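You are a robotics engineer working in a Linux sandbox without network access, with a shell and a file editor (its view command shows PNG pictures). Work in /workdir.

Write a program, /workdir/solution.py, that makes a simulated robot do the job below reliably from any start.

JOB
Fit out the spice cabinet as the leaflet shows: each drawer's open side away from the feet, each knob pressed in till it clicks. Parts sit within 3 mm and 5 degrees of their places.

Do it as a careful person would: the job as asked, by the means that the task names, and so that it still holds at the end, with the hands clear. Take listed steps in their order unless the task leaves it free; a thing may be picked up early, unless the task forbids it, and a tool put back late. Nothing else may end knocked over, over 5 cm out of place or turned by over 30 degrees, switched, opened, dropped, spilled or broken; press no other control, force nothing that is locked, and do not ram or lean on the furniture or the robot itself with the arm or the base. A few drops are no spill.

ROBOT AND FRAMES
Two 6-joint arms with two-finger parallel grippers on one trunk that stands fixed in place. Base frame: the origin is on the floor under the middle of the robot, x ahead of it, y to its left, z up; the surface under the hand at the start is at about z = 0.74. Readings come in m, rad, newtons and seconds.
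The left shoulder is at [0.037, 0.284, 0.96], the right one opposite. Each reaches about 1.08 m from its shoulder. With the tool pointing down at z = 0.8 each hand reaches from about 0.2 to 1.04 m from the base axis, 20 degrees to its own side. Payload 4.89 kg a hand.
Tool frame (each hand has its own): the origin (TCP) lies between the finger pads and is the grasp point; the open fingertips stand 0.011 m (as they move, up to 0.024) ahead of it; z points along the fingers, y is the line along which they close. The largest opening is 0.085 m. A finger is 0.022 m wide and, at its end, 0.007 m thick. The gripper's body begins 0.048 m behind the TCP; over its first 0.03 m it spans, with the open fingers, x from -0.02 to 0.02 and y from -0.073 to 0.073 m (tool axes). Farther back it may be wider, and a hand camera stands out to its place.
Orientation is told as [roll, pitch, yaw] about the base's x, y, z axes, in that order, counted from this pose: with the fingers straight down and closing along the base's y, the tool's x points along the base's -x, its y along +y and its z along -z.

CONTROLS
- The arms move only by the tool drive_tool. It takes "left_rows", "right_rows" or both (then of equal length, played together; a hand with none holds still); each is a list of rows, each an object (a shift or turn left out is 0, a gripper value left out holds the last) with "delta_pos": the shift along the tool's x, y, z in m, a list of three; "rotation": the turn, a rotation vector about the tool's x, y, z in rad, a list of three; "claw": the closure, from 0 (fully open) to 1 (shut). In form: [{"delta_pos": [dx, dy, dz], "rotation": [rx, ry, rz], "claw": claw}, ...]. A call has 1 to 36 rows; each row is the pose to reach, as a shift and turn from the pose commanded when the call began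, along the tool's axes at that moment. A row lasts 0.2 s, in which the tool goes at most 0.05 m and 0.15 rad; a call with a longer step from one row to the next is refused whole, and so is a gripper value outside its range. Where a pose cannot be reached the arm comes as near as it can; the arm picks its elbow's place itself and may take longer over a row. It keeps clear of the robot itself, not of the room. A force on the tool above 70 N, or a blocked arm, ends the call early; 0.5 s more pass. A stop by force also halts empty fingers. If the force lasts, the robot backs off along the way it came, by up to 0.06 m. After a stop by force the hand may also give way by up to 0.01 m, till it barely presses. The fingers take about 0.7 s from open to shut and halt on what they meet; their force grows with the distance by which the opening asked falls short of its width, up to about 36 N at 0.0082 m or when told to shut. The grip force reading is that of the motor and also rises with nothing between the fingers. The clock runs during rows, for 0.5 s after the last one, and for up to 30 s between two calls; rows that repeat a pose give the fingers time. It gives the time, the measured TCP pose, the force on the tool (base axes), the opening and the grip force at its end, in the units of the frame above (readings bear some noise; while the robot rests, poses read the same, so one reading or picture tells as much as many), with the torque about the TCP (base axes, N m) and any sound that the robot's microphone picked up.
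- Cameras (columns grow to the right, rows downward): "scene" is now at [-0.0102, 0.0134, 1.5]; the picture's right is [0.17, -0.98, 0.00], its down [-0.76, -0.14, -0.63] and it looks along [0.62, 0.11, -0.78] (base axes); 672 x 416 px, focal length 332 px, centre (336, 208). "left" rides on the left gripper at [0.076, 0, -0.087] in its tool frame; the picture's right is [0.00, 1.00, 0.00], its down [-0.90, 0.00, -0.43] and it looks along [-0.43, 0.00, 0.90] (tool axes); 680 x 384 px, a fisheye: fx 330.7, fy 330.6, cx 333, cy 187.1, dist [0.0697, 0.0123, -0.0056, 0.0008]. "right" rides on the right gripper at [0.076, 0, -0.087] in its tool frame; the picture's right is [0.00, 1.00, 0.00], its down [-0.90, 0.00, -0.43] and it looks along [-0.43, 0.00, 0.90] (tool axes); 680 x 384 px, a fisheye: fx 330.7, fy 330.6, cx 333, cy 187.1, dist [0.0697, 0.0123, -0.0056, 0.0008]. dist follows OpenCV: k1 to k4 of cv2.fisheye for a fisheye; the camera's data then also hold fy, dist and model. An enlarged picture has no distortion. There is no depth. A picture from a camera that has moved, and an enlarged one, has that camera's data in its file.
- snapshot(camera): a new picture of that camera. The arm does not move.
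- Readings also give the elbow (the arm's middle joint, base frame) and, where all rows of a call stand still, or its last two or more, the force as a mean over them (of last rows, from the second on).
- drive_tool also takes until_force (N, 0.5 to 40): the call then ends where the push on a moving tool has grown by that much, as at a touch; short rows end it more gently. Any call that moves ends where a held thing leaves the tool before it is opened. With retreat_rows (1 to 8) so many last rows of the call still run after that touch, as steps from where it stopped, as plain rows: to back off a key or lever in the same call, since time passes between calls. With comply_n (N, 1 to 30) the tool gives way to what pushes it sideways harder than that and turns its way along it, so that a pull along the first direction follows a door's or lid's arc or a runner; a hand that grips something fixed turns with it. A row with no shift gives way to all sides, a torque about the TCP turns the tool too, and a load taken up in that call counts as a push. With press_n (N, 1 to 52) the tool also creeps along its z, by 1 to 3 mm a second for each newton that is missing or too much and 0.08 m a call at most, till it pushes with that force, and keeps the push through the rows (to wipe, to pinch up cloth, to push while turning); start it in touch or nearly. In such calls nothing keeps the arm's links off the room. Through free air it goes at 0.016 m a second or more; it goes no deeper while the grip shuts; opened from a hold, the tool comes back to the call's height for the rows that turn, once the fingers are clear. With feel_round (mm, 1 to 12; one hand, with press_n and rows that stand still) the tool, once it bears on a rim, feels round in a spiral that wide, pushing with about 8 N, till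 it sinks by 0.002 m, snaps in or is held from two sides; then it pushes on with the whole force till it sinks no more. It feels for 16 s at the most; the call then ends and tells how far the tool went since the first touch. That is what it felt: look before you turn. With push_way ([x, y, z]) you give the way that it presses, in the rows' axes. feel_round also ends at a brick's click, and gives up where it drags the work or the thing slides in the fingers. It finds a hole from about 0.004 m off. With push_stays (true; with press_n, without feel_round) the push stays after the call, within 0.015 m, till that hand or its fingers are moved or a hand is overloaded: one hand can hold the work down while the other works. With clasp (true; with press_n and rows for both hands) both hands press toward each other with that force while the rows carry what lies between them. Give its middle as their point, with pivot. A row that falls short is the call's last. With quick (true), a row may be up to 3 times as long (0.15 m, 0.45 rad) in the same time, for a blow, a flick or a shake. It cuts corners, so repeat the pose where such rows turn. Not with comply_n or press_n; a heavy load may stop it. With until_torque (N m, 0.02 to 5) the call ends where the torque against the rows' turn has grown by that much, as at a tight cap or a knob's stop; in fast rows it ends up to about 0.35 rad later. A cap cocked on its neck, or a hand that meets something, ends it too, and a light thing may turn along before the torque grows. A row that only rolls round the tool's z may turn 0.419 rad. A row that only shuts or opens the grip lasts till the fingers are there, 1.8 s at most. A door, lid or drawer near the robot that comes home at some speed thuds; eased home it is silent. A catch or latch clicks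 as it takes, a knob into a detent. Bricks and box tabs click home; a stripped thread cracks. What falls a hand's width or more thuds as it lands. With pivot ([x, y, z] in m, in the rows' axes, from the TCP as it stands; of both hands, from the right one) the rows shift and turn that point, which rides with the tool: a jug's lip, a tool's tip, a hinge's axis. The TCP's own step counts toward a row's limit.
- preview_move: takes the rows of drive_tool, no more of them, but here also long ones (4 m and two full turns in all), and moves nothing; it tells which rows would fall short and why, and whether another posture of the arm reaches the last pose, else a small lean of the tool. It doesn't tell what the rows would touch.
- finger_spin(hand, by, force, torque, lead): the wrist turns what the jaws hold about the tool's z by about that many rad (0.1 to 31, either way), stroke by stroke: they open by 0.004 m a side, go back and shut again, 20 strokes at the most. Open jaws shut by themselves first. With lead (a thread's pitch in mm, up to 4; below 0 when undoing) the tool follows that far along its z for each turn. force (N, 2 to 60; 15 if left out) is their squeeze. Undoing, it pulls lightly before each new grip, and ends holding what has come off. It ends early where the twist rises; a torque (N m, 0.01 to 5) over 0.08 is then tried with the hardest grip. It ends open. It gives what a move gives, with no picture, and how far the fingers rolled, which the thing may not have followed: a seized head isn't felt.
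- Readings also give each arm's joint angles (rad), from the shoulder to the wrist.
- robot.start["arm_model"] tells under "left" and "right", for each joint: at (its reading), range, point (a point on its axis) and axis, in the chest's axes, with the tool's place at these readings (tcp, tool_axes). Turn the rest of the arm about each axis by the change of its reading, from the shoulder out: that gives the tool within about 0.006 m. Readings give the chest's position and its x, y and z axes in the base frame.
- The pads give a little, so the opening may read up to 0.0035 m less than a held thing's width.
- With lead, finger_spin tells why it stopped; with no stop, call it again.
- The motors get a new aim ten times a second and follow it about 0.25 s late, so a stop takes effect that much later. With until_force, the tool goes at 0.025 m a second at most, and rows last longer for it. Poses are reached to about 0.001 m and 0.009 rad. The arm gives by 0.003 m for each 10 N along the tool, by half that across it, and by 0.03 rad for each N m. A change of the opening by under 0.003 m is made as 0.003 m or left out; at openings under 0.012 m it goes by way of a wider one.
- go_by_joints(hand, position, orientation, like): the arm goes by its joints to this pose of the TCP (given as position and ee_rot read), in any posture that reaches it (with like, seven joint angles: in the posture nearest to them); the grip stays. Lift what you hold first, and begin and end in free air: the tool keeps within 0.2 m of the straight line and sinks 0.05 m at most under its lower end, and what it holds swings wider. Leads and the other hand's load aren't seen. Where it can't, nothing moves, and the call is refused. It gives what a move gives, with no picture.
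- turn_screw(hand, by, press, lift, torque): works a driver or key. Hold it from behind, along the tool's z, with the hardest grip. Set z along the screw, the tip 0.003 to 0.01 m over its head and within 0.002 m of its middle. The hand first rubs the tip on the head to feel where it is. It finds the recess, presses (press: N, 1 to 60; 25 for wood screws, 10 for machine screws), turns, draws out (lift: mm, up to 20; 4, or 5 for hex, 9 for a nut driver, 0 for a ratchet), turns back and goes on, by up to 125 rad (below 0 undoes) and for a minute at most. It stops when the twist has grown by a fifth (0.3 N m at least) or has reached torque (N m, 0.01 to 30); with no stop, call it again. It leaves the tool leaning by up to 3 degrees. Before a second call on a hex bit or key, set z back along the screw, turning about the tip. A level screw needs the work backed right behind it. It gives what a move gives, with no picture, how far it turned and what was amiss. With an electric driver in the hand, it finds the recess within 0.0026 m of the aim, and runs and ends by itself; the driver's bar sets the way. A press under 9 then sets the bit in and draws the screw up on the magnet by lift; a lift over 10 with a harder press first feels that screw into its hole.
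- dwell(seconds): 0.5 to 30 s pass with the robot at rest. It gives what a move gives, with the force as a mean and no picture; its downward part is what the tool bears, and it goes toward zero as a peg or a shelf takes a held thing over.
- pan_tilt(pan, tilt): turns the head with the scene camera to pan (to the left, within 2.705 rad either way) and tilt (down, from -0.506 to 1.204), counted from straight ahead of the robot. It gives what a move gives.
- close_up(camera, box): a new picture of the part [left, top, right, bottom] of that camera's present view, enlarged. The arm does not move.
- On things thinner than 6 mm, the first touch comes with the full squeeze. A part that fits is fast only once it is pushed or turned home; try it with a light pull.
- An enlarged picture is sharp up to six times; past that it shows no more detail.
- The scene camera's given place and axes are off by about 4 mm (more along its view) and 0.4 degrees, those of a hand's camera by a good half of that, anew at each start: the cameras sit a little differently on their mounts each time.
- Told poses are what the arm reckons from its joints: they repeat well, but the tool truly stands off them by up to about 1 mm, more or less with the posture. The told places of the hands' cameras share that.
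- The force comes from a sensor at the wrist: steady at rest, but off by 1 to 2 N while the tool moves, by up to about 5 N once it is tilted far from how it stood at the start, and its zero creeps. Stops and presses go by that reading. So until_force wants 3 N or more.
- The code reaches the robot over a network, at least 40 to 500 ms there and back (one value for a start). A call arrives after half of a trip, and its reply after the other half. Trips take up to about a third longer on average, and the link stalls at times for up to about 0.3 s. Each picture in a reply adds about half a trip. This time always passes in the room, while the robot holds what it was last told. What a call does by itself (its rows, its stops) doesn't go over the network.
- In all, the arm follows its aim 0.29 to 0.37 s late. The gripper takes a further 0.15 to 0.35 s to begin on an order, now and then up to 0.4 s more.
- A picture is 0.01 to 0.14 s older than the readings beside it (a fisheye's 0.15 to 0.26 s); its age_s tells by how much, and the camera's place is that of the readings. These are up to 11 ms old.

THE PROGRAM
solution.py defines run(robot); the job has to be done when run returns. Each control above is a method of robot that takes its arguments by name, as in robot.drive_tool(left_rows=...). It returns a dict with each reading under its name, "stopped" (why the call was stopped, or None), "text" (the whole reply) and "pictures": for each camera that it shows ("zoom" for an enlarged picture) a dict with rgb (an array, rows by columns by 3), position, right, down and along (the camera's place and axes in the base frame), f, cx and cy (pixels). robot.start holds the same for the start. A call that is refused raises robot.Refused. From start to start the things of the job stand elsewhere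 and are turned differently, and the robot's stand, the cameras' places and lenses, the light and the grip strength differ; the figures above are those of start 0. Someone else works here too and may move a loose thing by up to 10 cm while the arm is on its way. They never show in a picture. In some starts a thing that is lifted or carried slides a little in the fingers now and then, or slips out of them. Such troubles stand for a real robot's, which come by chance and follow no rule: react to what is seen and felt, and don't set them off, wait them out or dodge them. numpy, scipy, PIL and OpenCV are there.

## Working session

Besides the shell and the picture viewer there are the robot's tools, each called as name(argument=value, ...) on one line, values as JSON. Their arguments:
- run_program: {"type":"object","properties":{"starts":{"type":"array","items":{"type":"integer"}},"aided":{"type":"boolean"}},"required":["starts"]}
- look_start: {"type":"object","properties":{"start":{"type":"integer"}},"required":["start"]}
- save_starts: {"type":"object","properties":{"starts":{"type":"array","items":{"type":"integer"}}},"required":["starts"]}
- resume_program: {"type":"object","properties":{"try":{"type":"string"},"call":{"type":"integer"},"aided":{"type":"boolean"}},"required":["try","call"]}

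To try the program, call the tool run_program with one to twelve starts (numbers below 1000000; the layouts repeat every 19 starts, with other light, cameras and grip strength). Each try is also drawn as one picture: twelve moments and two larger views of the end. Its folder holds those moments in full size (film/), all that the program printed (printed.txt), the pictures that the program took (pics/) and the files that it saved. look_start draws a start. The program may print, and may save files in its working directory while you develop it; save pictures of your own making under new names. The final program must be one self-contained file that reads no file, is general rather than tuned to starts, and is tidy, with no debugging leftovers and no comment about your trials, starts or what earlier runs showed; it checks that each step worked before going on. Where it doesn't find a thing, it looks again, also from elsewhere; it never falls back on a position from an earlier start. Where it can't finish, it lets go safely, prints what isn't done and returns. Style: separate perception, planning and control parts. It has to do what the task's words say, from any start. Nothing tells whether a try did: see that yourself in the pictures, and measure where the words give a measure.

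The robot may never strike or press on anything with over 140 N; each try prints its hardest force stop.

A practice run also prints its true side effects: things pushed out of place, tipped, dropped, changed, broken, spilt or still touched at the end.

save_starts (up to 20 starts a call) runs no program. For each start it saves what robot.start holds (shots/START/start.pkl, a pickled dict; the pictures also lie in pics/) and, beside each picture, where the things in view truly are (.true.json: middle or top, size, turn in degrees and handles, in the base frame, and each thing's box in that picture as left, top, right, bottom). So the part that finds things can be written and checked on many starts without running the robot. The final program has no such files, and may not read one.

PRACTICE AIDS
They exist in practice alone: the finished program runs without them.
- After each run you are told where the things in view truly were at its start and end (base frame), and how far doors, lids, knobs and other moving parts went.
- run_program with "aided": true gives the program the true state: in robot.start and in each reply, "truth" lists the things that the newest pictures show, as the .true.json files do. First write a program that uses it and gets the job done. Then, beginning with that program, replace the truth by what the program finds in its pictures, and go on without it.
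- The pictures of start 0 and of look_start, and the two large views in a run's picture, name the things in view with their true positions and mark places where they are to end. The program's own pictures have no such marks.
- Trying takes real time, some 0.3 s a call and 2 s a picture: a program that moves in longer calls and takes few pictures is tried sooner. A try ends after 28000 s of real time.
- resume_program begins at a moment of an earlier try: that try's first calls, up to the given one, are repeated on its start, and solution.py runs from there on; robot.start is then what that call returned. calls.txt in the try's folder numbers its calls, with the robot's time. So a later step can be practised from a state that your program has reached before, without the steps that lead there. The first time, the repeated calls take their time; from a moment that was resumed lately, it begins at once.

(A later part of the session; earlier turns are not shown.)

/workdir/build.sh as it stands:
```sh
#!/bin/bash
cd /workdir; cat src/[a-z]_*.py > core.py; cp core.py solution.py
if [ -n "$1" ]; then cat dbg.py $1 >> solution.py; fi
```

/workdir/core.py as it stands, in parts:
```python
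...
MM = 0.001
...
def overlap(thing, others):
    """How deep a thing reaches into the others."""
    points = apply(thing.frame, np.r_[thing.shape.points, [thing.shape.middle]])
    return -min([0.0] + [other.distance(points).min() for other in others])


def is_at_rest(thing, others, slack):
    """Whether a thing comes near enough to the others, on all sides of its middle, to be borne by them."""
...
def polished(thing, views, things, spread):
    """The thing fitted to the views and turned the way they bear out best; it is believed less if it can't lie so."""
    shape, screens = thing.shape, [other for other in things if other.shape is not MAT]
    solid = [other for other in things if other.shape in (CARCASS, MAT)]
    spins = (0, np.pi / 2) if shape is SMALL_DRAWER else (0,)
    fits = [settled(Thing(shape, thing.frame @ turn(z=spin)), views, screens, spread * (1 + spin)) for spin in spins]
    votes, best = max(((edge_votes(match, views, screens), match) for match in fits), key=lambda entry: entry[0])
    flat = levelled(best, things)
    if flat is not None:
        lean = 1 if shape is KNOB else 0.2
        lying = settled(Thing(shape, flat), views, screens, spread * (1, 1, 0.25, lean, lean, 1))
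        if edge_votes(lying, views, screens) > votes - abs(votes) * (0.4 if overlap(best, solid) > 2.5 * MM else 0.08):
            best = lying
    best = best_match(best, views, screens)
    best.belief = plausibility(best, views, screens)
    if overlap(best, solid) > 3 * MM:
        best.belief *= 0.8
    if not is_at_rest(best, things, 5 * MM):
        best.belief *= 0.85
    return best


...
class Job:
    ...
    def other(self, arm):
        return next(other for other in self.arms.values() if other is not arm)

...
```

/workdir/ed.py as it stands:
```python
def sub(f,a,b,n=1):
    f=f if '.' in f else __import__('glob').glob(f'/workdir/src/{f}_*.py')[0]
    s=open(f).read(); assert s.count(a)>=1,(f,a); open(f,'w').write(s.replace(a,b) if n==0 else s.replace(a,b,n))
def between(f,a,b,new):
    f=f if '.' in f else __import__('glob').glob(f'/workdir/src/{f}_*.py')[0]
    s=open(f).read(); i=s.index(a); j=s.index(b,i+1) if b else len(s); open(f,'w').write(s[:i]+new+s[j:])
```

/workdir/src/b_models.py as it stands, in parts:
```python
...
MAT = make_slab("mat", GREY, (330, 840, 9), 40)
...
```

```bash
cd /workdir; cat src/h_job.py
```

```text
# ======================================================================================
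# The job
# ======================================================================================

class Job:
    """Looks over the table, then fits the parts one by one and checks each."""

    TRIES = 12
    HOVER = {shape: (35 if shape in BOARDS else 15) * MM for shape in KIT}

    def __init__(self, robot):
        self.robot = robot
        self.arms = {hand: Arm(robot, hand) for hand in HANDS}
        self.head = Head(robot)
        self.scene, self.trouble_spot, self.grasp, self.tried = None, None, None, []
        self.unseen = [Thing(MAT, shift(0.6, 0, 0.85), np.array([box((-400, 400), (-700, 700), (-110, 0))]))]

    # ---- Getting about ----

    def obstacles(self, but=None):
        return self.unseen + (self.scene.things(but) if self.scene else [])

    def park(self, arm):
        if difference(arm.tool, arm.rest)[0] > 0.02:
            arm.travel(arm.rest, self.obstacles(), gap=FULL_OPENING)

    def other(self, arm):
        return next(other for other in self.arms.values() if other is not arm)

    def use(self, arm):
        """The arm, once the other one is out of its way."""
        self.park(self.other(arm))
        return arm

    def arms_for(self, point):
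        """Both arms, the one on the point's side of the carcass first."""
        hands = HANDS if point[1] > self.scene.carcass.frame[1, 3] else HANDS[::-1]
        return [self.arms[hand] for hand in hands]

    def look(self, arm, target, distance, width, toward=UP, spin=None):
        return self.use(arm).look(target, distance, width, self.obstacles(), toward, spin)

    def looks(self, target, distance, width, directions):
        """Pictures of a point from as many of the directions as a hand can get to."""
        views = []
        for toward in directions:
            for arm in self.arms_for(target):
                try:
                    views.append(self.look(arm, target, distance, width, toward))
                    break
                except Mishap as mishap:
                    print(mishap)
        return views

    # ---- Looking ----

    def get_bearings(self):
        """Find the carcass and the things round it, and bring all three cameras into agreement on it."""
        for arm in self.arms.values():
            arm.glide(shift(z=max(0, 1.1 - arm.tool[2, 3])) @ arm.tool)
            self.park(arm)
        for x, y in ((0.6, 0), (0.6, 0.3), (0.6, -0.3), (0.85, 0)):
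            self.head.face(np.array([x, y, MAT_LEVEL]))
            rough = find_carcass(self.head.picture(np.array([x, y, MAT_LEVEL]), 1.4))
            if rough is not None:
                break
        else:
            raise Mishap("the carcass is not in sight")
        self.scene = Scene(rough)
        self.head.face(rough[:3, 3])
        self.scene.fixtures = find_fixtures(self.scene.carcass, self.head.picture(rough[:3, 3] + [0.05, 0, 0], 1.05), [])
        seen_at = np.array([self.calibrate(arm, rough) for arm in self.arms.values()])
        carcass = pose(seen_at[:, :3, 3].mean(0)) @ turn(z=np.angle(np.exp(1j * np.array(
            [heading(frame) for frame in seen_at])).sum()))
        self.scene.carcass.frame = carcass
        for arm, frame in zip(self.arms.values(), seen_at):
            arm.offset = pose(carcass[:3, 3] - frame[:3, 3])
            self.park(arm)
        near, wide = self.head.picture(carcass[:3, 3], 0.4), self.head.picture(carcass[:3, 3] + [0.05, 0, 0], 1.05)
        calibrate([near, wide], carcass, spreads(0.1, 0.02), spreads(5, 0.4))
        learn_grey(wide, carcass)
        views = self.overviews([(-0.09, 0.29), (0.19, 0.29), (0.2, 0.04), (-0.16, 0.04),
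                                (-0.17, -0.1), (0.15, -0.29), (-0.12, -0.36)])
        self.scene.fixtures = find_fixtures(self.scene.carcass, wide, views) or self.scene.fixtures
        self.scene.update(views)
        self.scene.add_holders()
        self.unseen = []

    def calibrate(self, arm, rough):
        """Learn how an arm's camera sits, by viewing the carcass and touching its rim; return the carcass's pose."""
        side, views = arm.linkage.mirror[1, 1], []
        for spin, lean, distance in ((-90, 0.45, 0.3), (0, 0.45, 0.34), (90, 0.45, 0.3), (150, 0, 0.24), (90, 0, 0.42)):
            toward = apply(turn(z=side * spin * DEG) @ turn(y=-lean), UP)
            views.append(self.look(arm, rough[:3, 3], distance, max(0.33, 1.1 * distance), toward, side * spin * DEG))
        frame = fit(CARCASS, rough, views[:1], spreads((10, 10, 2), (0.2, 0.2, 1)))
        frame = calibrate(views, pose(frame[:3, 3]) @ turn(z=heading(frame)), spreads(10, (0.05, 0.05, 2)), spreads(3, 0.25))
        learn_grey(views[-1], frame)
        if support(CARCASS, frame, views) < 0.5:
            raise Mishap(f"the {arm.hand} camera does not make out the carcass")
        felt = self.press(arm, apply(frame, (0, side * 99.5 * MM, 0)), 50 * MM, 10)
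        if abs(felt) < 6 * MM:
            frame = calibrate(views, shift(z=felt) @ frame, spreads((3, 3, 0.1), (0.05, 0.05, 1)), spreads(3, 0.25))
        return frame

    def overviews(self, spots, toward=UP):
        """Pictures from high over some spots of the table, given from the carcass's middle."""
        return [view for x, y in spots
                for view in self.looks(apply(self.scene.carcass.frame, (x, y, -CARCASS_DEPTH)), 0.42, 0.5, [toward])]

    def check_carcass(self):
        """See whether the carcass has been shifted, and look for it anew if it is gone."""
        screens = [thing for arm in self.arms.values() for thing in arm.body + ([arm.held] if arm.load else [])]
        view = self.head.picture(self.scene.carcass.middle, 0.42)
        view.screens = screens
        if not self.scene.follow_carcass(view):
            before, frame = self.scene.carcass.frame, find_carcass(self.head.picture(self.scene.carcass.middle, 0.8))
            if frame is not None:
                self.scene.move_carcass(frame)
                view = self.head.picture(self.scene.carcass.middle, 0.42)
                view.screens = screens
                if not self.scene.follow_carcass(view):
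                    self.scene.move_carcass(before)

    def search(self, shapes):
        """Look over the whole table again for a part, from other places than before."""
        lean = unit(np.r_[RANDOM.uniform(-0.3, 0.3, 2), 1])
        spots = np.array([(-0.15, 0.36), (0.17, 0.36), (0.17, 0.08), (-0.2, 0.08),
                          (-0.2, -0.08), (0.17, -0.08), (0.17, -0.36), (-0.15, -0.36)])
        self.scene.update(self.overviews(spots + RANDOM.uniform(-0.04, 0.04, 2), lean))
        if self.scene.lacks(shapes):
            self.look_round(self.scene.carcass.middle + (0, RANDOM.uniform(-0.15, 0.15), 0), shapes)

    def look_round(self, point, shapes):
        """Look from ever more sides for a part that has gone from a point, or has fallen there."""
        point, first, views = np.r_[point[:2], MAT_LEVEL + 0.03], RANDOM.uniform(0, 1), []
        for lean, offset in ((0.3, 0), (0.55, 0.5), (0.15, 0.25)):
            bearings = (first + offset + np.arange(4)) * np.pi / 2
            views += self.looks(point, 0.36, 0.44, [apply(turn(z=bearing) @ turn(y=lean), UP) for bearing in bearings])
            self.scene.update(views, point)
            if not self.scene.lacks(shapes):
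                break

    def examine(self, part):
        """Look at a loose part from two sides or more; return what is truly there, or None."""
        size, place, views, thing = part.shape.radius, part.middle, [], None
        for sides in [viewing_sides(part, lean, self.scene.screens(part)) for lean in (0.5, 0.85)]:
            views += self.looks(place, 0.17 + size, 0.12 + 2 * size, sides)
            self.scene.update(views, place)
            found = [thing for thing in self.scene.loose if thing.shape.colour == part.shape.colour
                     and np.linalg.norm(thing.middle - place) < 0.5 * size + 5 * MM]
            thing = min(found, key=lambda thing: np.linalg.norm(thing.middle - place), default=None)
            if thing is not None and views and self.scene.refine(thing, views) and thing.belief > LIKELY:
                break
        return thing if views else None

    def inspect(self, seat):
        """The part as it is seen in its seat, or None."""
        screens = self.scene.screens()
        for toward in (UP, unit([-0.3, 0.3, 1])):
            views = self.looks(seat.top, 0.2, 0.3, [toward])
            if views:
                part = Thing(seat.shape, fit(seat.shape, seat.frame, views, spreads((1, 1, 0.1), (0.2, 0.2, 0.5)), screens))
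                part.belief = plausibility(part, views, screens)
                if part.belief > LIKELY:
                    return part
        return None

    # ---- Choosing ----

    def plan(self, part, seat, but=None):
        """The arm and the transfer that bring a part straight to its seat, or None."""
        plans = []
        for arm in self.arms_for(part.middle):
            transfer = plan_fitting(arm.linkage, part, seat.frame, self.obstacles(but or part), self.scene.bad_grasps)
            if transfer is not None:
                plans.append((arm, transfer))
                if transfer.cost < 3:
                    break
        return min(plans, key=lambda plan: plan[1].cost, default=None)

    def tries_at(self, part):
        """How often a part has been tried where it lies."""
        return sum(np.linalg.norm(place - part.middle) < 0.02 for place in self.tried)

    def choose(self, seat):
        """The loose part that looks easiest to fit at a seat, or None."""
        def effort(part):
            plan = self.plan(part, seat) if part.shape is seat.shape else None
            in_the_way = self.scene.carcass.grown(0.02).blocks(part.middle + 0.2 * UP, part.middle - 0.2 * UP)
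            return (8 if plan is None else plan[1].cost) + 15 * (1 - part.belief) + 5 * self.tries_at(part) - 12 * in_the_way

        return min((part for part in self.scene.loose if part.shape in seat.kinds), key=effort, default=None)

    # ---- Handling ----

    def take(self, arm, part, transfer):
        """Grip a loose part and lift it."""
        shape, others = part.shape, self.scene.screens(part)
        self.use(arm).travel(part.frame @ transfer.grip @ shift(z=-RUN_UP), self.obstacles(), gap=transfer.opening)
        arm.transfer, arm.clicked, self.trouble_spot = transfer, False, part.middle
        views = [arm.picture(part.middle, 0.03 + 2.4 * shape.radius)]
        if share_seen(part, views[0], others) > 0.25:
            part.frame = fit(shape, part.frame, views, spreads((1, 1, 0.5), 0.7), others)
            if support(shape, part.frame, views, others) < 0.4:
                raise Mishap(f"the {shape.name} is no longer where it was")
        self.grasp = grasp = part.frame @ transfer.grip
        arm.glide(grasp, force=8)
        if difference(arm.tool, grasp)[0] > 3 * MM:
            arm.glide(grasp @ shift(z=-RUN_UP))
            raise Mishap(f"the fingers met something on their way to the {shape.name}")
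        arm.settle(grasp)
        off = inverse(arm.tool) @ grasp
        arm.set_gap(0)
        if not (-12 if shape is KNOB else -4) * MM < arm.gap - transfer.width < 3 * MM:
            arm.let_go()
            raise Mishap(f"the fingers did not get hold of the {shape.name}")
        self.scene.loose.remove(part)
        arm.load = Thing(shape, shift(off[0, 3], 0, off[2, 3]) @ turn(y=rotation_vector(off)[1]) @ inverse(transfer.grip))
        heights = np.arange(30, 111, 10) * MM
        lifted = np.array([shift(z=height) @ arm.tool for height in heights])
        index = (clearance(arm.linkage, lifted, arm.gap, self.obstacles(), arm.load) > MARGIN).argmax()
        wedged = overlap(part, [self.scene.carcass.grown(2 * MM)]) > 0 and index > 0
        if not (arm.draw_out(heights[index]) if wedged else arm.glide(lifted[index])):
            arm.let_go()
            raise Mishap(f"the {shape.name} did not come up")

    def measure(self, arm, anchor):
        """Find where the load sits in the hand; return the correction that a thing near it gives for the hand's pose."""
        self.check_carcass()
        part, screens = arm.held, self.scene.screens(anchor)
        target, size = part.middle - self.HOVER[part.shape] * UP, 2 * part.shape.radius
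        near = arm.picture(target, 0.1 + size)
        far, side = self.head.picture(target, 0.15 + size), self.other(arm).picture(target, 0.15 + size)
        far.screens = side.screens = arm.body
        align(side, self.scene.carcass, self.scene.screens(self.scene.carcass) + [part], 3)
        correction, _, _ = (align(view, anchor, screens + [part]) for view in (near, far, side))
        tool = correction @ arm.tool
        part = in_hand(Thing(part.shape, tool @ arm.load.frame), [near, far, side], tool, self.scene.screens())
        if part.belief < 0.35:
            raise Mishap(f"the {part.shape.name} is not seen in the hand")
        if is_reversed(part, [far], self.scene.screens()):
            raise Mishap(f"the {part.shape.name} in the hand does not face as it should")
        arm.load.frame = inverse(tool) @ part.frame
        return correction

    def insert(self, arm, seat):
        """Bring the held part over its seat, feel it in, lower it and let it go; return how high it then stands."""
        load, release, likeness = arm.load, arm.transfer.release, inverse(seat.frame) @ arm.transfer.goal
        foot = apply(seat.frame, load.shape.corners)[:, 2].min()
        depth = seat.anchor.frame[2, 3] - foot
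        nose = apply(inverse(arm.transfer.goal), np.r_[seat.frame[:2, 3], foot])
        lead, entry, slack = np.array((3, 3.6, 3) if load.shape is KNOB else (7, 9, 12)) * MM
        hover = depth + self.HOVER[load.shape]

        def tool_at(height):
            return inverse(correction) @ shift(z=height) @ seat.frame @ likeness @ inverse(load.frame)

        def height():
            return arm.tool[2, 3] - tool_at(0)[2, 3]

        correction = np.eye(4)
        for _ in range(5):
            for _ in range(3):
                arm.travel(tool_at(hover), self.obstacles())
                correction = self.measure(arm, seat.anchor)
                far, wide = difference(arm.tool, tool_at(hover))
                if far < 3 * MM and wide < 2 * DEG:
                    break
            arm.glide(tool_at(depth + lead))
            arm.settle(tool_at(depth + lead), apply(load.frame, nose))
            if arm.feel_in(lead + entry):
                arm.glide(shift(z=(release or -3 * MM) - height()) @ arm.tool, force=10)
                proud = height()
                if proud < release + slack:
                    arm.let_go()
                    return proud
            if not arm.draw_out(depth + lead - height()):
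                proud = height()
                arm.let_go()
                return proud
            arm.glide(shift(z=hover - height()) @ arm.tool)
        raise Mishap(f"the {load.shape.name} does not go in")

    def put_down(self, arm):
        """Set the held part down on the mat, at its transfer's goal."""
        goal, shape = arm.transfer.goal, arm.load.shape
        arm.travel(shift(z=25 * MM) @ goal @ inverse(arm.load.frame), self.obstacles())
        view = arm.picture(arm.held.middle, 0.03 + 2.4 * shape.radius)
        arm.load.frame = inverse(arm.tool) @ in_hand(arm.held, [view], arm.tool, []).frame
        arm.glide(shift(z=8 * MM) @ goal @ inverse(arm.load.frame))
        arm.glide(shift(z=arm.transfer.release or -2 * MM) @ goal @ inverse(arm.load.frame), force=4)
        self.scene.loose.append(arm.held)
        self.trouble_spot = arm.held.middle
        arm.let_go()

    def stage(self, part, seat):
        """Lay a part that can't be fitted from where it is so that it can, or else where there is more room."""
        for useful, arm in itertools.product((lambda laid: self.plan(laid, seat, part) is not None, lambda laid: True),
                                             self.arms_for(part.middle)):
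            transfer = plan_staging(arm.linkage, part, self.scene, useful)
            if transfer is not None:
                self.take(arm, part, transfer)
                return self.put_down(arm)
        self.drag(part, seat)

    def drag(self, part, seat):
        """Draw a part that can't be taken toward more room, with the fingertips laid on it."""
        for arm in self.arms_for(part.middle):
            way = plan_drag(arm.linkage, part, self.scene)
            if way is not None:
                self.use(arm).travel(way[0] @ shift(z=-RUN_UP), self.obstacles(), gap=0)
                arm.glide(way[0] @ shift(z=5 * MM), force=4)
                arm.drive(arm.linkage.line(arm.tool, way[1] @ inverse(way[0]) @ arm.tool, 4 * MM), press_n=5)
                arm.glide(arm.tool @ shift(z=-2 * RUN_UP))
                return self.look_round(part.middle, seat.kinds)
        raise Mishap(f"there is no way to take the {part.shape.name}")

    def press(self, arm, point, above, force, things=()):
        """Push down on a point with the shut fingers, from a height above it; return how far over it they stop."""
        tool = plan_press(arm.linkage, arm.tool, point, self.obstacles())
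        arm.travel(shift(z=above) @ tool, self.obstacles() + list(things))
        arm.set_gap(0)
        arm.glide(shift(z=-12 * MM) @ tool, force=force)
        height = arm.tool[2, 3] - tool[2, 3]
        arm.glide(shift(z=max(RUN_UP, above - height)) @ arm.tool)
        return height

    def finish(self, arm, seat, proud):
        """Press a part that stands in its seat home, and see that it is there."""
        shape, self.trouble_spot = seat.shape, seat.top
        for force in (35, 40) if shape is KNOB else (12, 25):
            above = max(proud, 0) + 3 * MM
            proud = self.press(arm, seat.top, above + 10 * MM, force, [Thing(shape, shift(z=above) @ seat.frame)])
            if proud < 1 * MM and (arm.clicked or shape is not KNOB):
                break
        if proud < -5 * MM:
            raise Mishap(f"the {shape.name} is not in its seat")
        if proud > 2 * MM:
            self.scene.loose.append(Thing(shape, shift(z=proud) @ seat.frame))
            raise Mishap(f"the {shape.name} stands proud")
        seat.part = self.inspect(seat) or Thing(shape, seat.frame)
        self.scene.fitted.append(seat.part)

    # ---- Putting things right ----

    def unload(self, arm):
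        """Put what a hand still holds down on a free spot, or else straight below."""
        load, self.trouble_spot, arm.load = arm.load, arm.held.middle, None
        arm.set_gap(0)
        if arm.gap > 0.5 * arm.transfer.width:
            arm.load, arm.transfer.grip = load, inverse(load.frame)
            transfer = plan_staging(arm.linkage, arm.held, self.scene, lambda laid: True, arm.transfer)
            if transfer is not None:
                arm.transfer, over = transfer, transfer.goal @ transfer.grip
                reach = np.linalg.norm(apply(load.frame, load.shape.corners), axis=1).max() + 0.03
                if self.scene.carcass.distance(arm.tool[:3, 3]) < reach:
                    level = self.scene.carcass.frame[2, 3] + reach
                    arm.glide(shift(z=max(0, level - arm.tool[2, 3])) @ arm.tool)
                    arm.travel(shift(z=level - over[2, 3]) @ over, self.obstacles())
                return self.put_down(arm)
        arm.lower()

    def recover(self):
        """After a mishap: empty the hands and lift them."""
        for arm in self.arms.values():
            if arm.load is not None:
                try:
                    self.unload(arm)
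                except Mishap as mishap:
                    print(mishap)
                    if arm.load is not None:
                        self.trouble_spot = arm.held.middle
                        arm.lower()
            if arm.tool[2, 3] < 0.95:
                arm.glide(shift(z=0.96 - arm.tool[2, 3]) @ arm.tool)

    def take_stock(self, seat):
        """After a mishap: see whether the part has dropped into its seat, or else where it is."""
        self.check_carcass()
        known = any(np.linalg.norm(part.middle - seat.top) < 0.05 for part in self.scene.loose)
        if np.linalg.norm((self.trouble_spot - seat.top)[:2]) < 0.03 and not known and self.inspect(seat):
            self.finish(self.arms_for(seat.top)[0], seat, 5 * MM)
        else:
            self.look_round(self.trouble_spot, seat.kinds)

    # ---- The work ----

    def attempt(self, seat):
        """Take one step toward filling a seat: look for a part, lay it better, or fit it."""
        part = self.choose(seat)
        if part is None:
            return self.search(seat.kinds)
        self.tried.append(part.middle)
        self.trouble_spot, part.shape = part.middle, seat.shape
        part = self.examine(part)
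        if part is None:
            raise Mishap(f"the {seat.shape.name} is not where it was seen")
        if part.shape is seat.shape:
            plan = self.plan(part, seat)
            if plan is None:
                return self.stage(part, seat)
            arm, transfer = plan
            self.take(arm, part, transfer)
            self.finish(arm, seat, self.insert(arm, seat))

    def works(self, step, seat):
        """Take a step; if it goes wrong, make things safe and return False."""
        self.grasp = None
        try:
            step(seat)
            return True
        except (Mishap, self.robot.Refused) as mishap:
            print(mishap)
            if self.grasp is not None:
                self.scene.bad_grasps.append(self.grasp)
            self.recover()
            return False

    def fill(self, seat):
        """Try some times to fit a part at a seat."""
        for _ in range(self.TRIES):
            self.trouble_spot = seat.top
            if seat.part is None and not self.works(self.attempt, seat):
                self.works(self.take_stock, seat)

    def steps(self):
        """The leaflet's steps, each a list of seats."""
        for places in (SHELF_PLACES, PARTITION_PLACES, DRAWER_PLACES):
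            seats = [Seat(shape, self.scene.carcass, place) for shape, place in places]
            yield seats
        yield [Seat(KNOB, seat.part, np.eye(4)) for seat in seats]

    def assemble(self):
        for seats in self.steps():
            for seat in seats + seats:
                self.fill(seat)
            if any(seat.part is None for seat in seats):
                return

    def run(self):
        try:
            self.get_bearings()
            self.assemble()
        except (Mishap, self.robot.Refused) as mishap:
            print(mishap)
            self.recover()
        for arm in self.arms.values():
            self.park(arm)
        fitted = [thing.shape for thing in self.scene.fitted] if self.scene else []
        missing = [f"{count - fitted.count(shape)} x {shape.name}" for shape, count in KIT.items() if fitted.count(shape) < count]
        print("Not fitted: " + ", ".join(missing) if missing else "The cabinet is fitted out.")


def run(robot):
    Job(robot).run()
```

```bash
cd /workdir; export OMP_NUM_THREADS=1; python3 - <<'E'
from ed import *
sub('d','''    if overlap(best, solid) > 3 * MM:
        best.belief *= 0.8
    if not is_at_rest(best, things, 5 * MM):
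        best.belief *= 0.85
''','''    if any(overlap(best, [other]) > (7 if other.shape is MAT else 3) * MM for other in solid):
        best.belief *= 0.8
    for slack in (5 * MM, 12 * MM):
        if not is_at_rest(best, things, slack):
            best.belief *= 0.85
''')
E
./build.sh x0.py
(python3 t_sv2.py 1,2 018_start4 018_start5 018_start6 > tmp/a.txt 2>&1 &
python3 t_sv2.py 1,2 018_start7 018_start9 018_start12 > tmp/b.txt 2>&1; wait); cat tmp/a.txt tmp/b.txt
```

```text
018_start4 60s kkkkkklmmoopppsss 17 err2.3 b0.79 
018_start4 62s kkkkkklmmoopppsss 17 err2.3 b0.79 
018_start5 43s kkkkkklmmoopppsss 17 err3.0 b0.81 
018_start5 43s kkkkkklmmoopppsss 17 err3.0 b0.81 
018_start6 83s kkkkkklmmoopppsss 17 err2.3 b0.76 k0.68(peg 10 t7/93)
018_start6 79s kkkkkklmmoopppsss 17 err2.6 b0.76 k0.91(peg 8 t90/93)
018_start7 85s kkkkkklmmoopppsss 17 err3.1 b0.76 s0.62(sma 13 t0/0)
018_start7 70s kkkkkklmmoopppsss 17 err3.3 b0.77 
018_start9 75s kkkkkklmmoopppsss 17 err2.2 b0.80 k0.62(peg 9 t24/93)
018_start9 71s kkkkkklmmoopppsss 17 err2.4 b0.79 k0.62(peg 8 t21/93)
018_start12 38s kkkkkklmmoopppsss 17 err1.2 b0.85 s0.91(sma 9 t0/13)
018_start12 36s kkkkkklmmoopppsss 17 err1.3 b0.85 s0.90(sma 10 t0/13)
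```

```bash
cd /workdir; cat src/g_control.py
```

```text
# ======================================================================================
# Control
# ======================================================================================

class Mishap(Exception):
    """A step did not work out."""


class Arm:
    """One arm with its hand and camera; its poses are shifted to agree with the other arm's."""

    ROWS = 18
    STEP, STEP_ANGLE = 1.15 * MM, 0.009
    SPIRAL = [np.array([(1, 0, 0), (0, 1, 0), (-1, 0, 0), (0, -1, 0)])[side % 4]
              for side in range(13) for _ in range(side // 2 + 1)]

    def __init__(self, robot, hand):
        self.robot, self.hand = robot, hand
        self.linkage = Linkage(hand, robot.start)
        self.mount = Mount()
        self.offset = np.eye(4)
        self.reply = robot.start
        self.load, self.transfer, self.clicked = None, None, False

    @property
    def tool(self):
        axes = Rotation.from_euler("xyz", self.reply[self.hand + "_ee_rot"]).as_matrix() @ POINTING_DOWN[:3, :3]
        return self.offset @ pose(self.reply[self.hand + "_position"], axes)

    @property
    def gap(self):
        return self.reply[self.hand + "_finger_gap"]

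    @property
    def force(self):
        return np.array(self.reply.get(self.hand + "_mean force", self.reply[self.hand + "_ft_force"]))

    @property
    def held(self):
        """The load, which is known in the tool's frame, as a thing in the room."""
        return Thing(self.load.shape, self.tool @ self.load.frame)

    def drive(self, tools, gap=None, **options):
        """Play one row for each pose; return whether the arm got through without a stop."""
        for first in range(0, len(tools), self.ROWS):
            rows, previous = [], np.eye(4)
            for step in inverse(self.tool) @ np.array(tools[first:first + self.ROWS]):
                far, wide = difference(previous, step)
                count = int(max(far / 0.048, wide / 0.145)) + 1
                between = inverse(previous) @ step
                for share in np.arange(1, count + 1) / count:
                    row = previous @ pose(share * between[:3, 3]) @ turn(*share * rotation_vector(between))
                    rows.append({"delta_pos": row[:3, 3].tolist(), "rotation": rotation_vector(row).tolist()})
                previous = step
            if gap is not None:
                rows[0]["claw"] = float(np.interp(gap, (0, 0.009, 0.0343, 0.0593, FULL_OPENING), (1, 0.9, 0.6, 0.3, 0)))
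            self.reply = self.robot.drive_tool(**{self.hand + "_rows": rows[:36]}, **options)
            self.clicked |= "heard: snap" in self.reply["text"]
            if self.load is not None and ("left the tool" in self.reply["text"] or self.gap < 0.5 * self.transfer.width):
                raise Mishap(f"the {self.load.shape.name} has slipped")
            if self.reply["stopped"]:
                return False
        return True

    def travel(self, goal, things, gap=None):
        """Go to a pose by a clear way."""
        route = plan_route(self.linkage, self.tool, goal, self.gap if gap is None else gap, things, self.load)
        if route is None:
            raise Mishap(f"the {self.hand} arm has no clear way")
        if not self.drive(route, gap):
            raise Mishap(f"the {self.hand} arm was stopped: {self.reply['stopped']}")
        far, wide = difference(self.tool, goal)
        if far > 6 * MM or wide > 3 * DEG:
            raise Mishap(f"the {self.hand} arm fell short")

    def nudge(self, offset=(0, 0, 0), twist=(0, 0, 0)):
        """Move a little from the pose last commanded, and stand still long enough to feel the force."""
        return self.drive([nudged(self.tool, np.r_[offset, twist])] * 3)

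    def settle(self, goal, point=(0, 0, 0)):
        """Bring a point of the tool's frame as near to its place at a pose as the arm's steps allow."""
        for _ in range(4):
            twist = rotation_vector(goal @ inverse(self.tool))
            twist[np.abs(twist) < 0.6 * self.STEP_ANGLE] = 0
            offset = apply(goal, point) - apply(nudged(self.tool, np.r_[0, 0, 0, twist]), point)
            offset[np.abs(offset) < 0.57 * self.STEP] = 0
            if not (twist.any() or offset.any()) or not self.nudge(offset, twist):
                break

    def glide(self, goal, force=None):
        """Go straight to a pose, slowly and only till a touch if a force is given; return whether it got there."""
        if force is None:
            return self.drive(self.linkage.line(self.tool, goal, 0.015))
        return self.drive(self.linkage.line(self.tool, goal, 4 * MM), until_force=force)

    def set_gap(self, gap):
        self.drive([self.tool], gap)

    def let_go(self):
        """Open the fingers a little and draw them back."""
        self.load = None
        self.set_gap(max(self.transfer.opening, min(FULL_OPENING, self.gap + 6 * MM)))
        self.glide(self.tool @ shift(z=-RUN_UP))

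    def lower(self):
        """Take whatever may be between the fingers straight down till it touches, and let go."""
        self.load = None
        if self.gap > 2 * MM:
            self.glide(shift(z=MAT_LEVEL - self.tool[2, 3]) @ self.tool, force=4)
            self.let_go()

    def feel_in(self, depth):
        """Lower a held part by a length, rubbing it round where it bears on a rim; say if it went in."""
        self.nudge()
        unloaded, spiral, lowered, leaning, steps = self.force, iter(self.SPIRAL), 0.0, False, np.zeros(3)
        while True:
            push = self.force - unloaded
            bearing = push[2] > 1.5 + 0.4 * np.hypot(*push[:2])
            guided = np.sign(push) * (np.abs(push) > (3 if steps[:2].any() else 1.4)) * (1, 1, 0)
            if bearing and leaning:
                rubs = (rub for rub in spiral if rub @ push > -3.5)
                steps = guided if guided.any() and not steps[:2].any() else next(rubs, None)
                if steps is None:
                    return False
            elif lowered >= depth and not bearing:
                return True
            else:
                steps = guided - UP
                lowered += self.STEP
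            leaning = bearing
            if not self.nudge(steps * self.STEP):
                return False

    def draw_out(self, length):
        """Lift a held part by a length, rocking it where it is wedged; say if it came free."""
        goal = shift(z=length) @ self.tool
        self.nudge(2 * self.STEP * UP)
        for rock in (0, 3, -6, 8, -10):
            self.glide(self.tool @ turn(y=rock * DEG))
            if self.glide(shift(z=goal[2, 3] - self.tool[2, 3]) @ self.tool, force=4):
                return self.glide(goal)
        return False

    def picture(self, target, width):
        """An enlarged picture that shows a field of the given width round a point."""
        lens = self.robot.start["pictures"][self.hand]
        local = apply(inverse(self.tool @ CAMERA_ON_TOOL), target)
        aside = np.arctan2(np.hypot(*local[:2]), local[2])
        centre = (lens["cx"], lens["cy"]) + unit(local[:2]) * lens["f"] * aside * (1 + lens["dist"][0] * aside ** 2)
        half = np.clip(lens["f"] * np.arctan(width / 2 / np.linalg.norm(local)), 45, 185)
        size = np.array(lens["rgb"].shape[1::-1])
        centre = np.clip(centre, half, size - half)
        reply = self.robot.close_up(camera=self.hand, box=[int(round(v)) for v in (*centre - half, *centre + half)])
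        view = View(reply["pictures"]["zoom"], self.mount, inverse(self.offset) @ self.tool, self.gap)
        view.correction = self.offset
        return view

    def look(self, target, distance, width, things, toward=UP, spin=None):
        """Go where the camera sees a point from a distance, and take a picture."""
        goal = plan_look(self.linkage, self.tool, target, distance, things, toward, spin)
        if goal is None:
            raise Mishap(f"the {self.hand} camera can't get there")
        self.travel(goal, things, gap=FULL_OPENING)
        return self.picture(target, width)

    @property
    def body(self):
        """The hand and the arm's links as things that may hide others."""
        joints = apply(self.offset, self.linkage.solve(self.tool[None])[1][0])
        links = [Thing(None, frame_along(start, end - start),
                       np.array([box((-55, 55), (-55, 55), (-50, 50 + np.linalg.norm(end - start) / MM))]))
                 for start, end in zip(joints, joints[1:])]
        return links + [Thing(None, self.tool, np.r_[finger_boxes(self.gap), [box((-62, 100), (-45, 45), (-300, -78))]])]

    @property
    def rest(self):
        """A pose out of the other arm's way, from which the camera watches the work from the side."""
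        side = self.linkage.mirror[1, 1]
        return shift(0.47, 0.62 * side, 1.12) @ turn(z=-side * np.pi / 2) @ turn(y=-35 * DEG) @ POINTING_DOWN


class Head:
    """The scene camera."""

    def __init__(self, robot):
        self.robot, self.mount = robot, Mount()
        self.view = View(robot.start["pictures"]["scene"], self.mount)

    def face(self, target):
        sight = target - self.view.eye
        self.robot.pan_tilt(pan=float(np.arctan2(sight[1], sight[0])),
                            tilt=float(min(1.2, np.arctan2(-sight[2], np.hypot(*sight[:2])))))
        self.view = View(self.robot.snapshot(camera="scene")["pictures"]["scene"], self.mount)
        return self.view

    def picture(self, target, width):
        """An enlarged picture that shows a field of the given width round a point."""
        centre, depth = self.view.project(target)
        half = self.view.size / 2 * np.clip(self.view.focal * width / depth / self.view.size[0], 1 / 6, 1)
        centre = np.clip(centre, half, self.view.size - half)
        reply = self.robot.close_up(camera="scene", box=[int(round(v)) for v in (*centre - half, *centre + half)])
        return View(reply["pictures"]["zoom"], self.mount)
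```

run_program(starts=[4,5], aided=true)

```text
start 4: the program ran to its end; ended at 1432 s after 850 calls; force stops 0; side effects: none; picture: runs/019_start4/film.png
truly, at the start (base frame, m): three-groove shelf middle [0.735, -0.275, 0.784], turned -90.0 degrees; one-groove shelf middle [0.675, -0.275, 0.784], turned -90.0 degrees; partition middle [0.595, -0.205, 0.784], turned -90.0 degrees; partition middle [0.595, -0.275, 0.784], turned -90.0 degrees; partition middle [0.595, -0.345, 0.784], turned -90.0 degrees; small spice drawer middle [0.725, 0.368, 0.787], turned -90.0 degrees; small spice drawer middle [0.725, 0.275, 0.787], turned -90.0 degrees; small spice drawer middle [0.808, 0.078, 0.784], turned -164.0 degrees; medium spice drawer middle [0.625, 0.34, 0.787], turned -90.0 degrees; medium spice drawer middle [0.611, 0.218, 0.787], turned 47.0 degrees; long spice drawer middle [0.479, 0.304, 0.787], turned -103.0 degrees; peg knob middle [0.465, -0.019, 0.76], turned 52.0 degrees; peg knob middle [0.606, -0.163, 0.76], turned 11.0 degrees; peg knob middle [0.49, -0.174, 0.761], turned -168.0 degrees; peg knob middle [0.555, -0.16, 0.76], turned 45.0 degrees; peg knob middle [0.538, -0.332, 0.76], turned 23.0 degrees
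truly, at the end (base frame, m): three-groove shelf middle [0.658, 0.001, 0.79], turned -90.0 degrees; one-groove shelf middle [0.602, 0.0, 0.79], turned -90.0 degrees; partition middle [0.686, 0.032, 0.79], turned 90.0 degrees; partition middle [0.687, -0.032, 0.79], turned -90.0 degrees; partition middle [0.63, 0.0, 0.79], turned 90.0 degrees; small spice drawer middle [0.686, 0.001, 0.795], turned -90.0 degrees; small spice drawer middle [0.686, 0.064, 0.795], turned -90.0 degrees; small spice drawer middle [0.686, -0.064, 0.795], turned -90.0 degrees; medium spice drawer middle [0.63, -0.048, 0.795], turned -90.0 degrees; medium spice drawer middle [0.63, 0.048, 0.795], turned -90.0 degrees; long spice drawer middle [0.574, 0.001, 0.795], turned -90.0 degrees; peg knob middle [0.63, 0.048, 0.841], turned 115.0 degrees; peg knob middle [0.686, 0.064, 0.841], turned -68.0 degrees; peg knob middle [0.686, -0.064, 0.841], turned -159.0 degrees; peg knob middle [0.63, -0.048, 0.841], turned 179.0 degrees; peg knob middle [0.686, 0.001, 0.841], turned 168.0 degrees
The cabinet is fitted out.

start 5: the program ran to its end; ended at 1469 s after 849 calls; force stops 0; side effects: none; picture: runs/019_start5/film.png
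truly, at the start (base frame, m): three-groove shelf middle [0.585, -0.275, 0.784], turned -90.0 degrees; one-groove shelf middle [0.525, -0.275, 0.784], turned -90.0 degrees; partition middle [0.445, -0.205, 0.784], turned -90.0 degrees; partition middle [0.445, -0.275, 0.784], turned -90.0 degrees; partition middle [0.445, -0.345, 0.784], turned -90.0 degrees; small spice drawer middle [0.575, 0.368, 0.787], turned -90.0 degrees; small spice drawer middle [0.575, 0.275, 0.787], turned -90.0 degrees; small spice drawer middle [0.667, 0.07, 0.778], turned -95.0 degrees; medium spice drawer middle [0.475, 0.34, 0.787], turned -90.0 degrees; medium spice drawer middle [0.475, 0.21, 0.787], turned -90.0 degrees; long spice drawer middle [0.375, 0.265, 0.787], turned -90.0 degrees; peg knob middle [0.336, -0.098, 0.76], turned 72.0 degrees; peg knob middle [0.492, -0.158, 0.76], turned -114.0 degrees; peg knob middle [0.442, -0.152, 0.76], turned 152.0 degrees; peg knob middle [0.408, -0.237, 0.76], turned 97.0 degrees; peg knob middle [0.389, -0.334, 0.76], turned 4.0 degrees
truly, at the end (base frame, m): three-groove shelf middle [0.508, 0.0, 0.79], turned -90.0 degrees; one-groove shelf middle [0.452, 0.0, 0.79], turned -90.0 degrees; partition middle [0.536, 0.032, 0.79], turned 90.0 degrees; partition middle [0.536, -0.032, 0.79], turned 90.0 degrees; partition middle [0.48, 0.0, 0.79], turned -90.0 degrees; small spice drawer middle [0.536, 0.064, 0.795], turned -90.0 degrees; small spice drawer middle [0.536, -0.001, 0.795], turned -90.0 degrees; small spice drawer middle [0.536, -0.064, 0.795], turned -90.0 degrees; medium spice drawer middle [0.48, -0.047, 0.795], turned -90.0 degrees; medium spice drawer middle [0.48, 0.048, 0.795], turned -90.0 degrees; long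 spice drawer middle [0.424, -0.001, 0.795], turned -90.0 degrees; peg knob middle [0.424, -0.001, 0.841], turned -105.0 degrees; peg knob middle [0.536, -0.064, 0.841], turned 57.0 degrees; peg knob middle [0.48, -0.047, 0.841], turned 24.0 degrees; peg knob middle [0.48, 0.048, 0.841], turned 64.0 degrees; peg knob middle [0.536, -0.001, 0.841], turned 145.0 degrees
the medium drawer is no longer where it was
the knob has slipped
The cabinet is fitted out.
```

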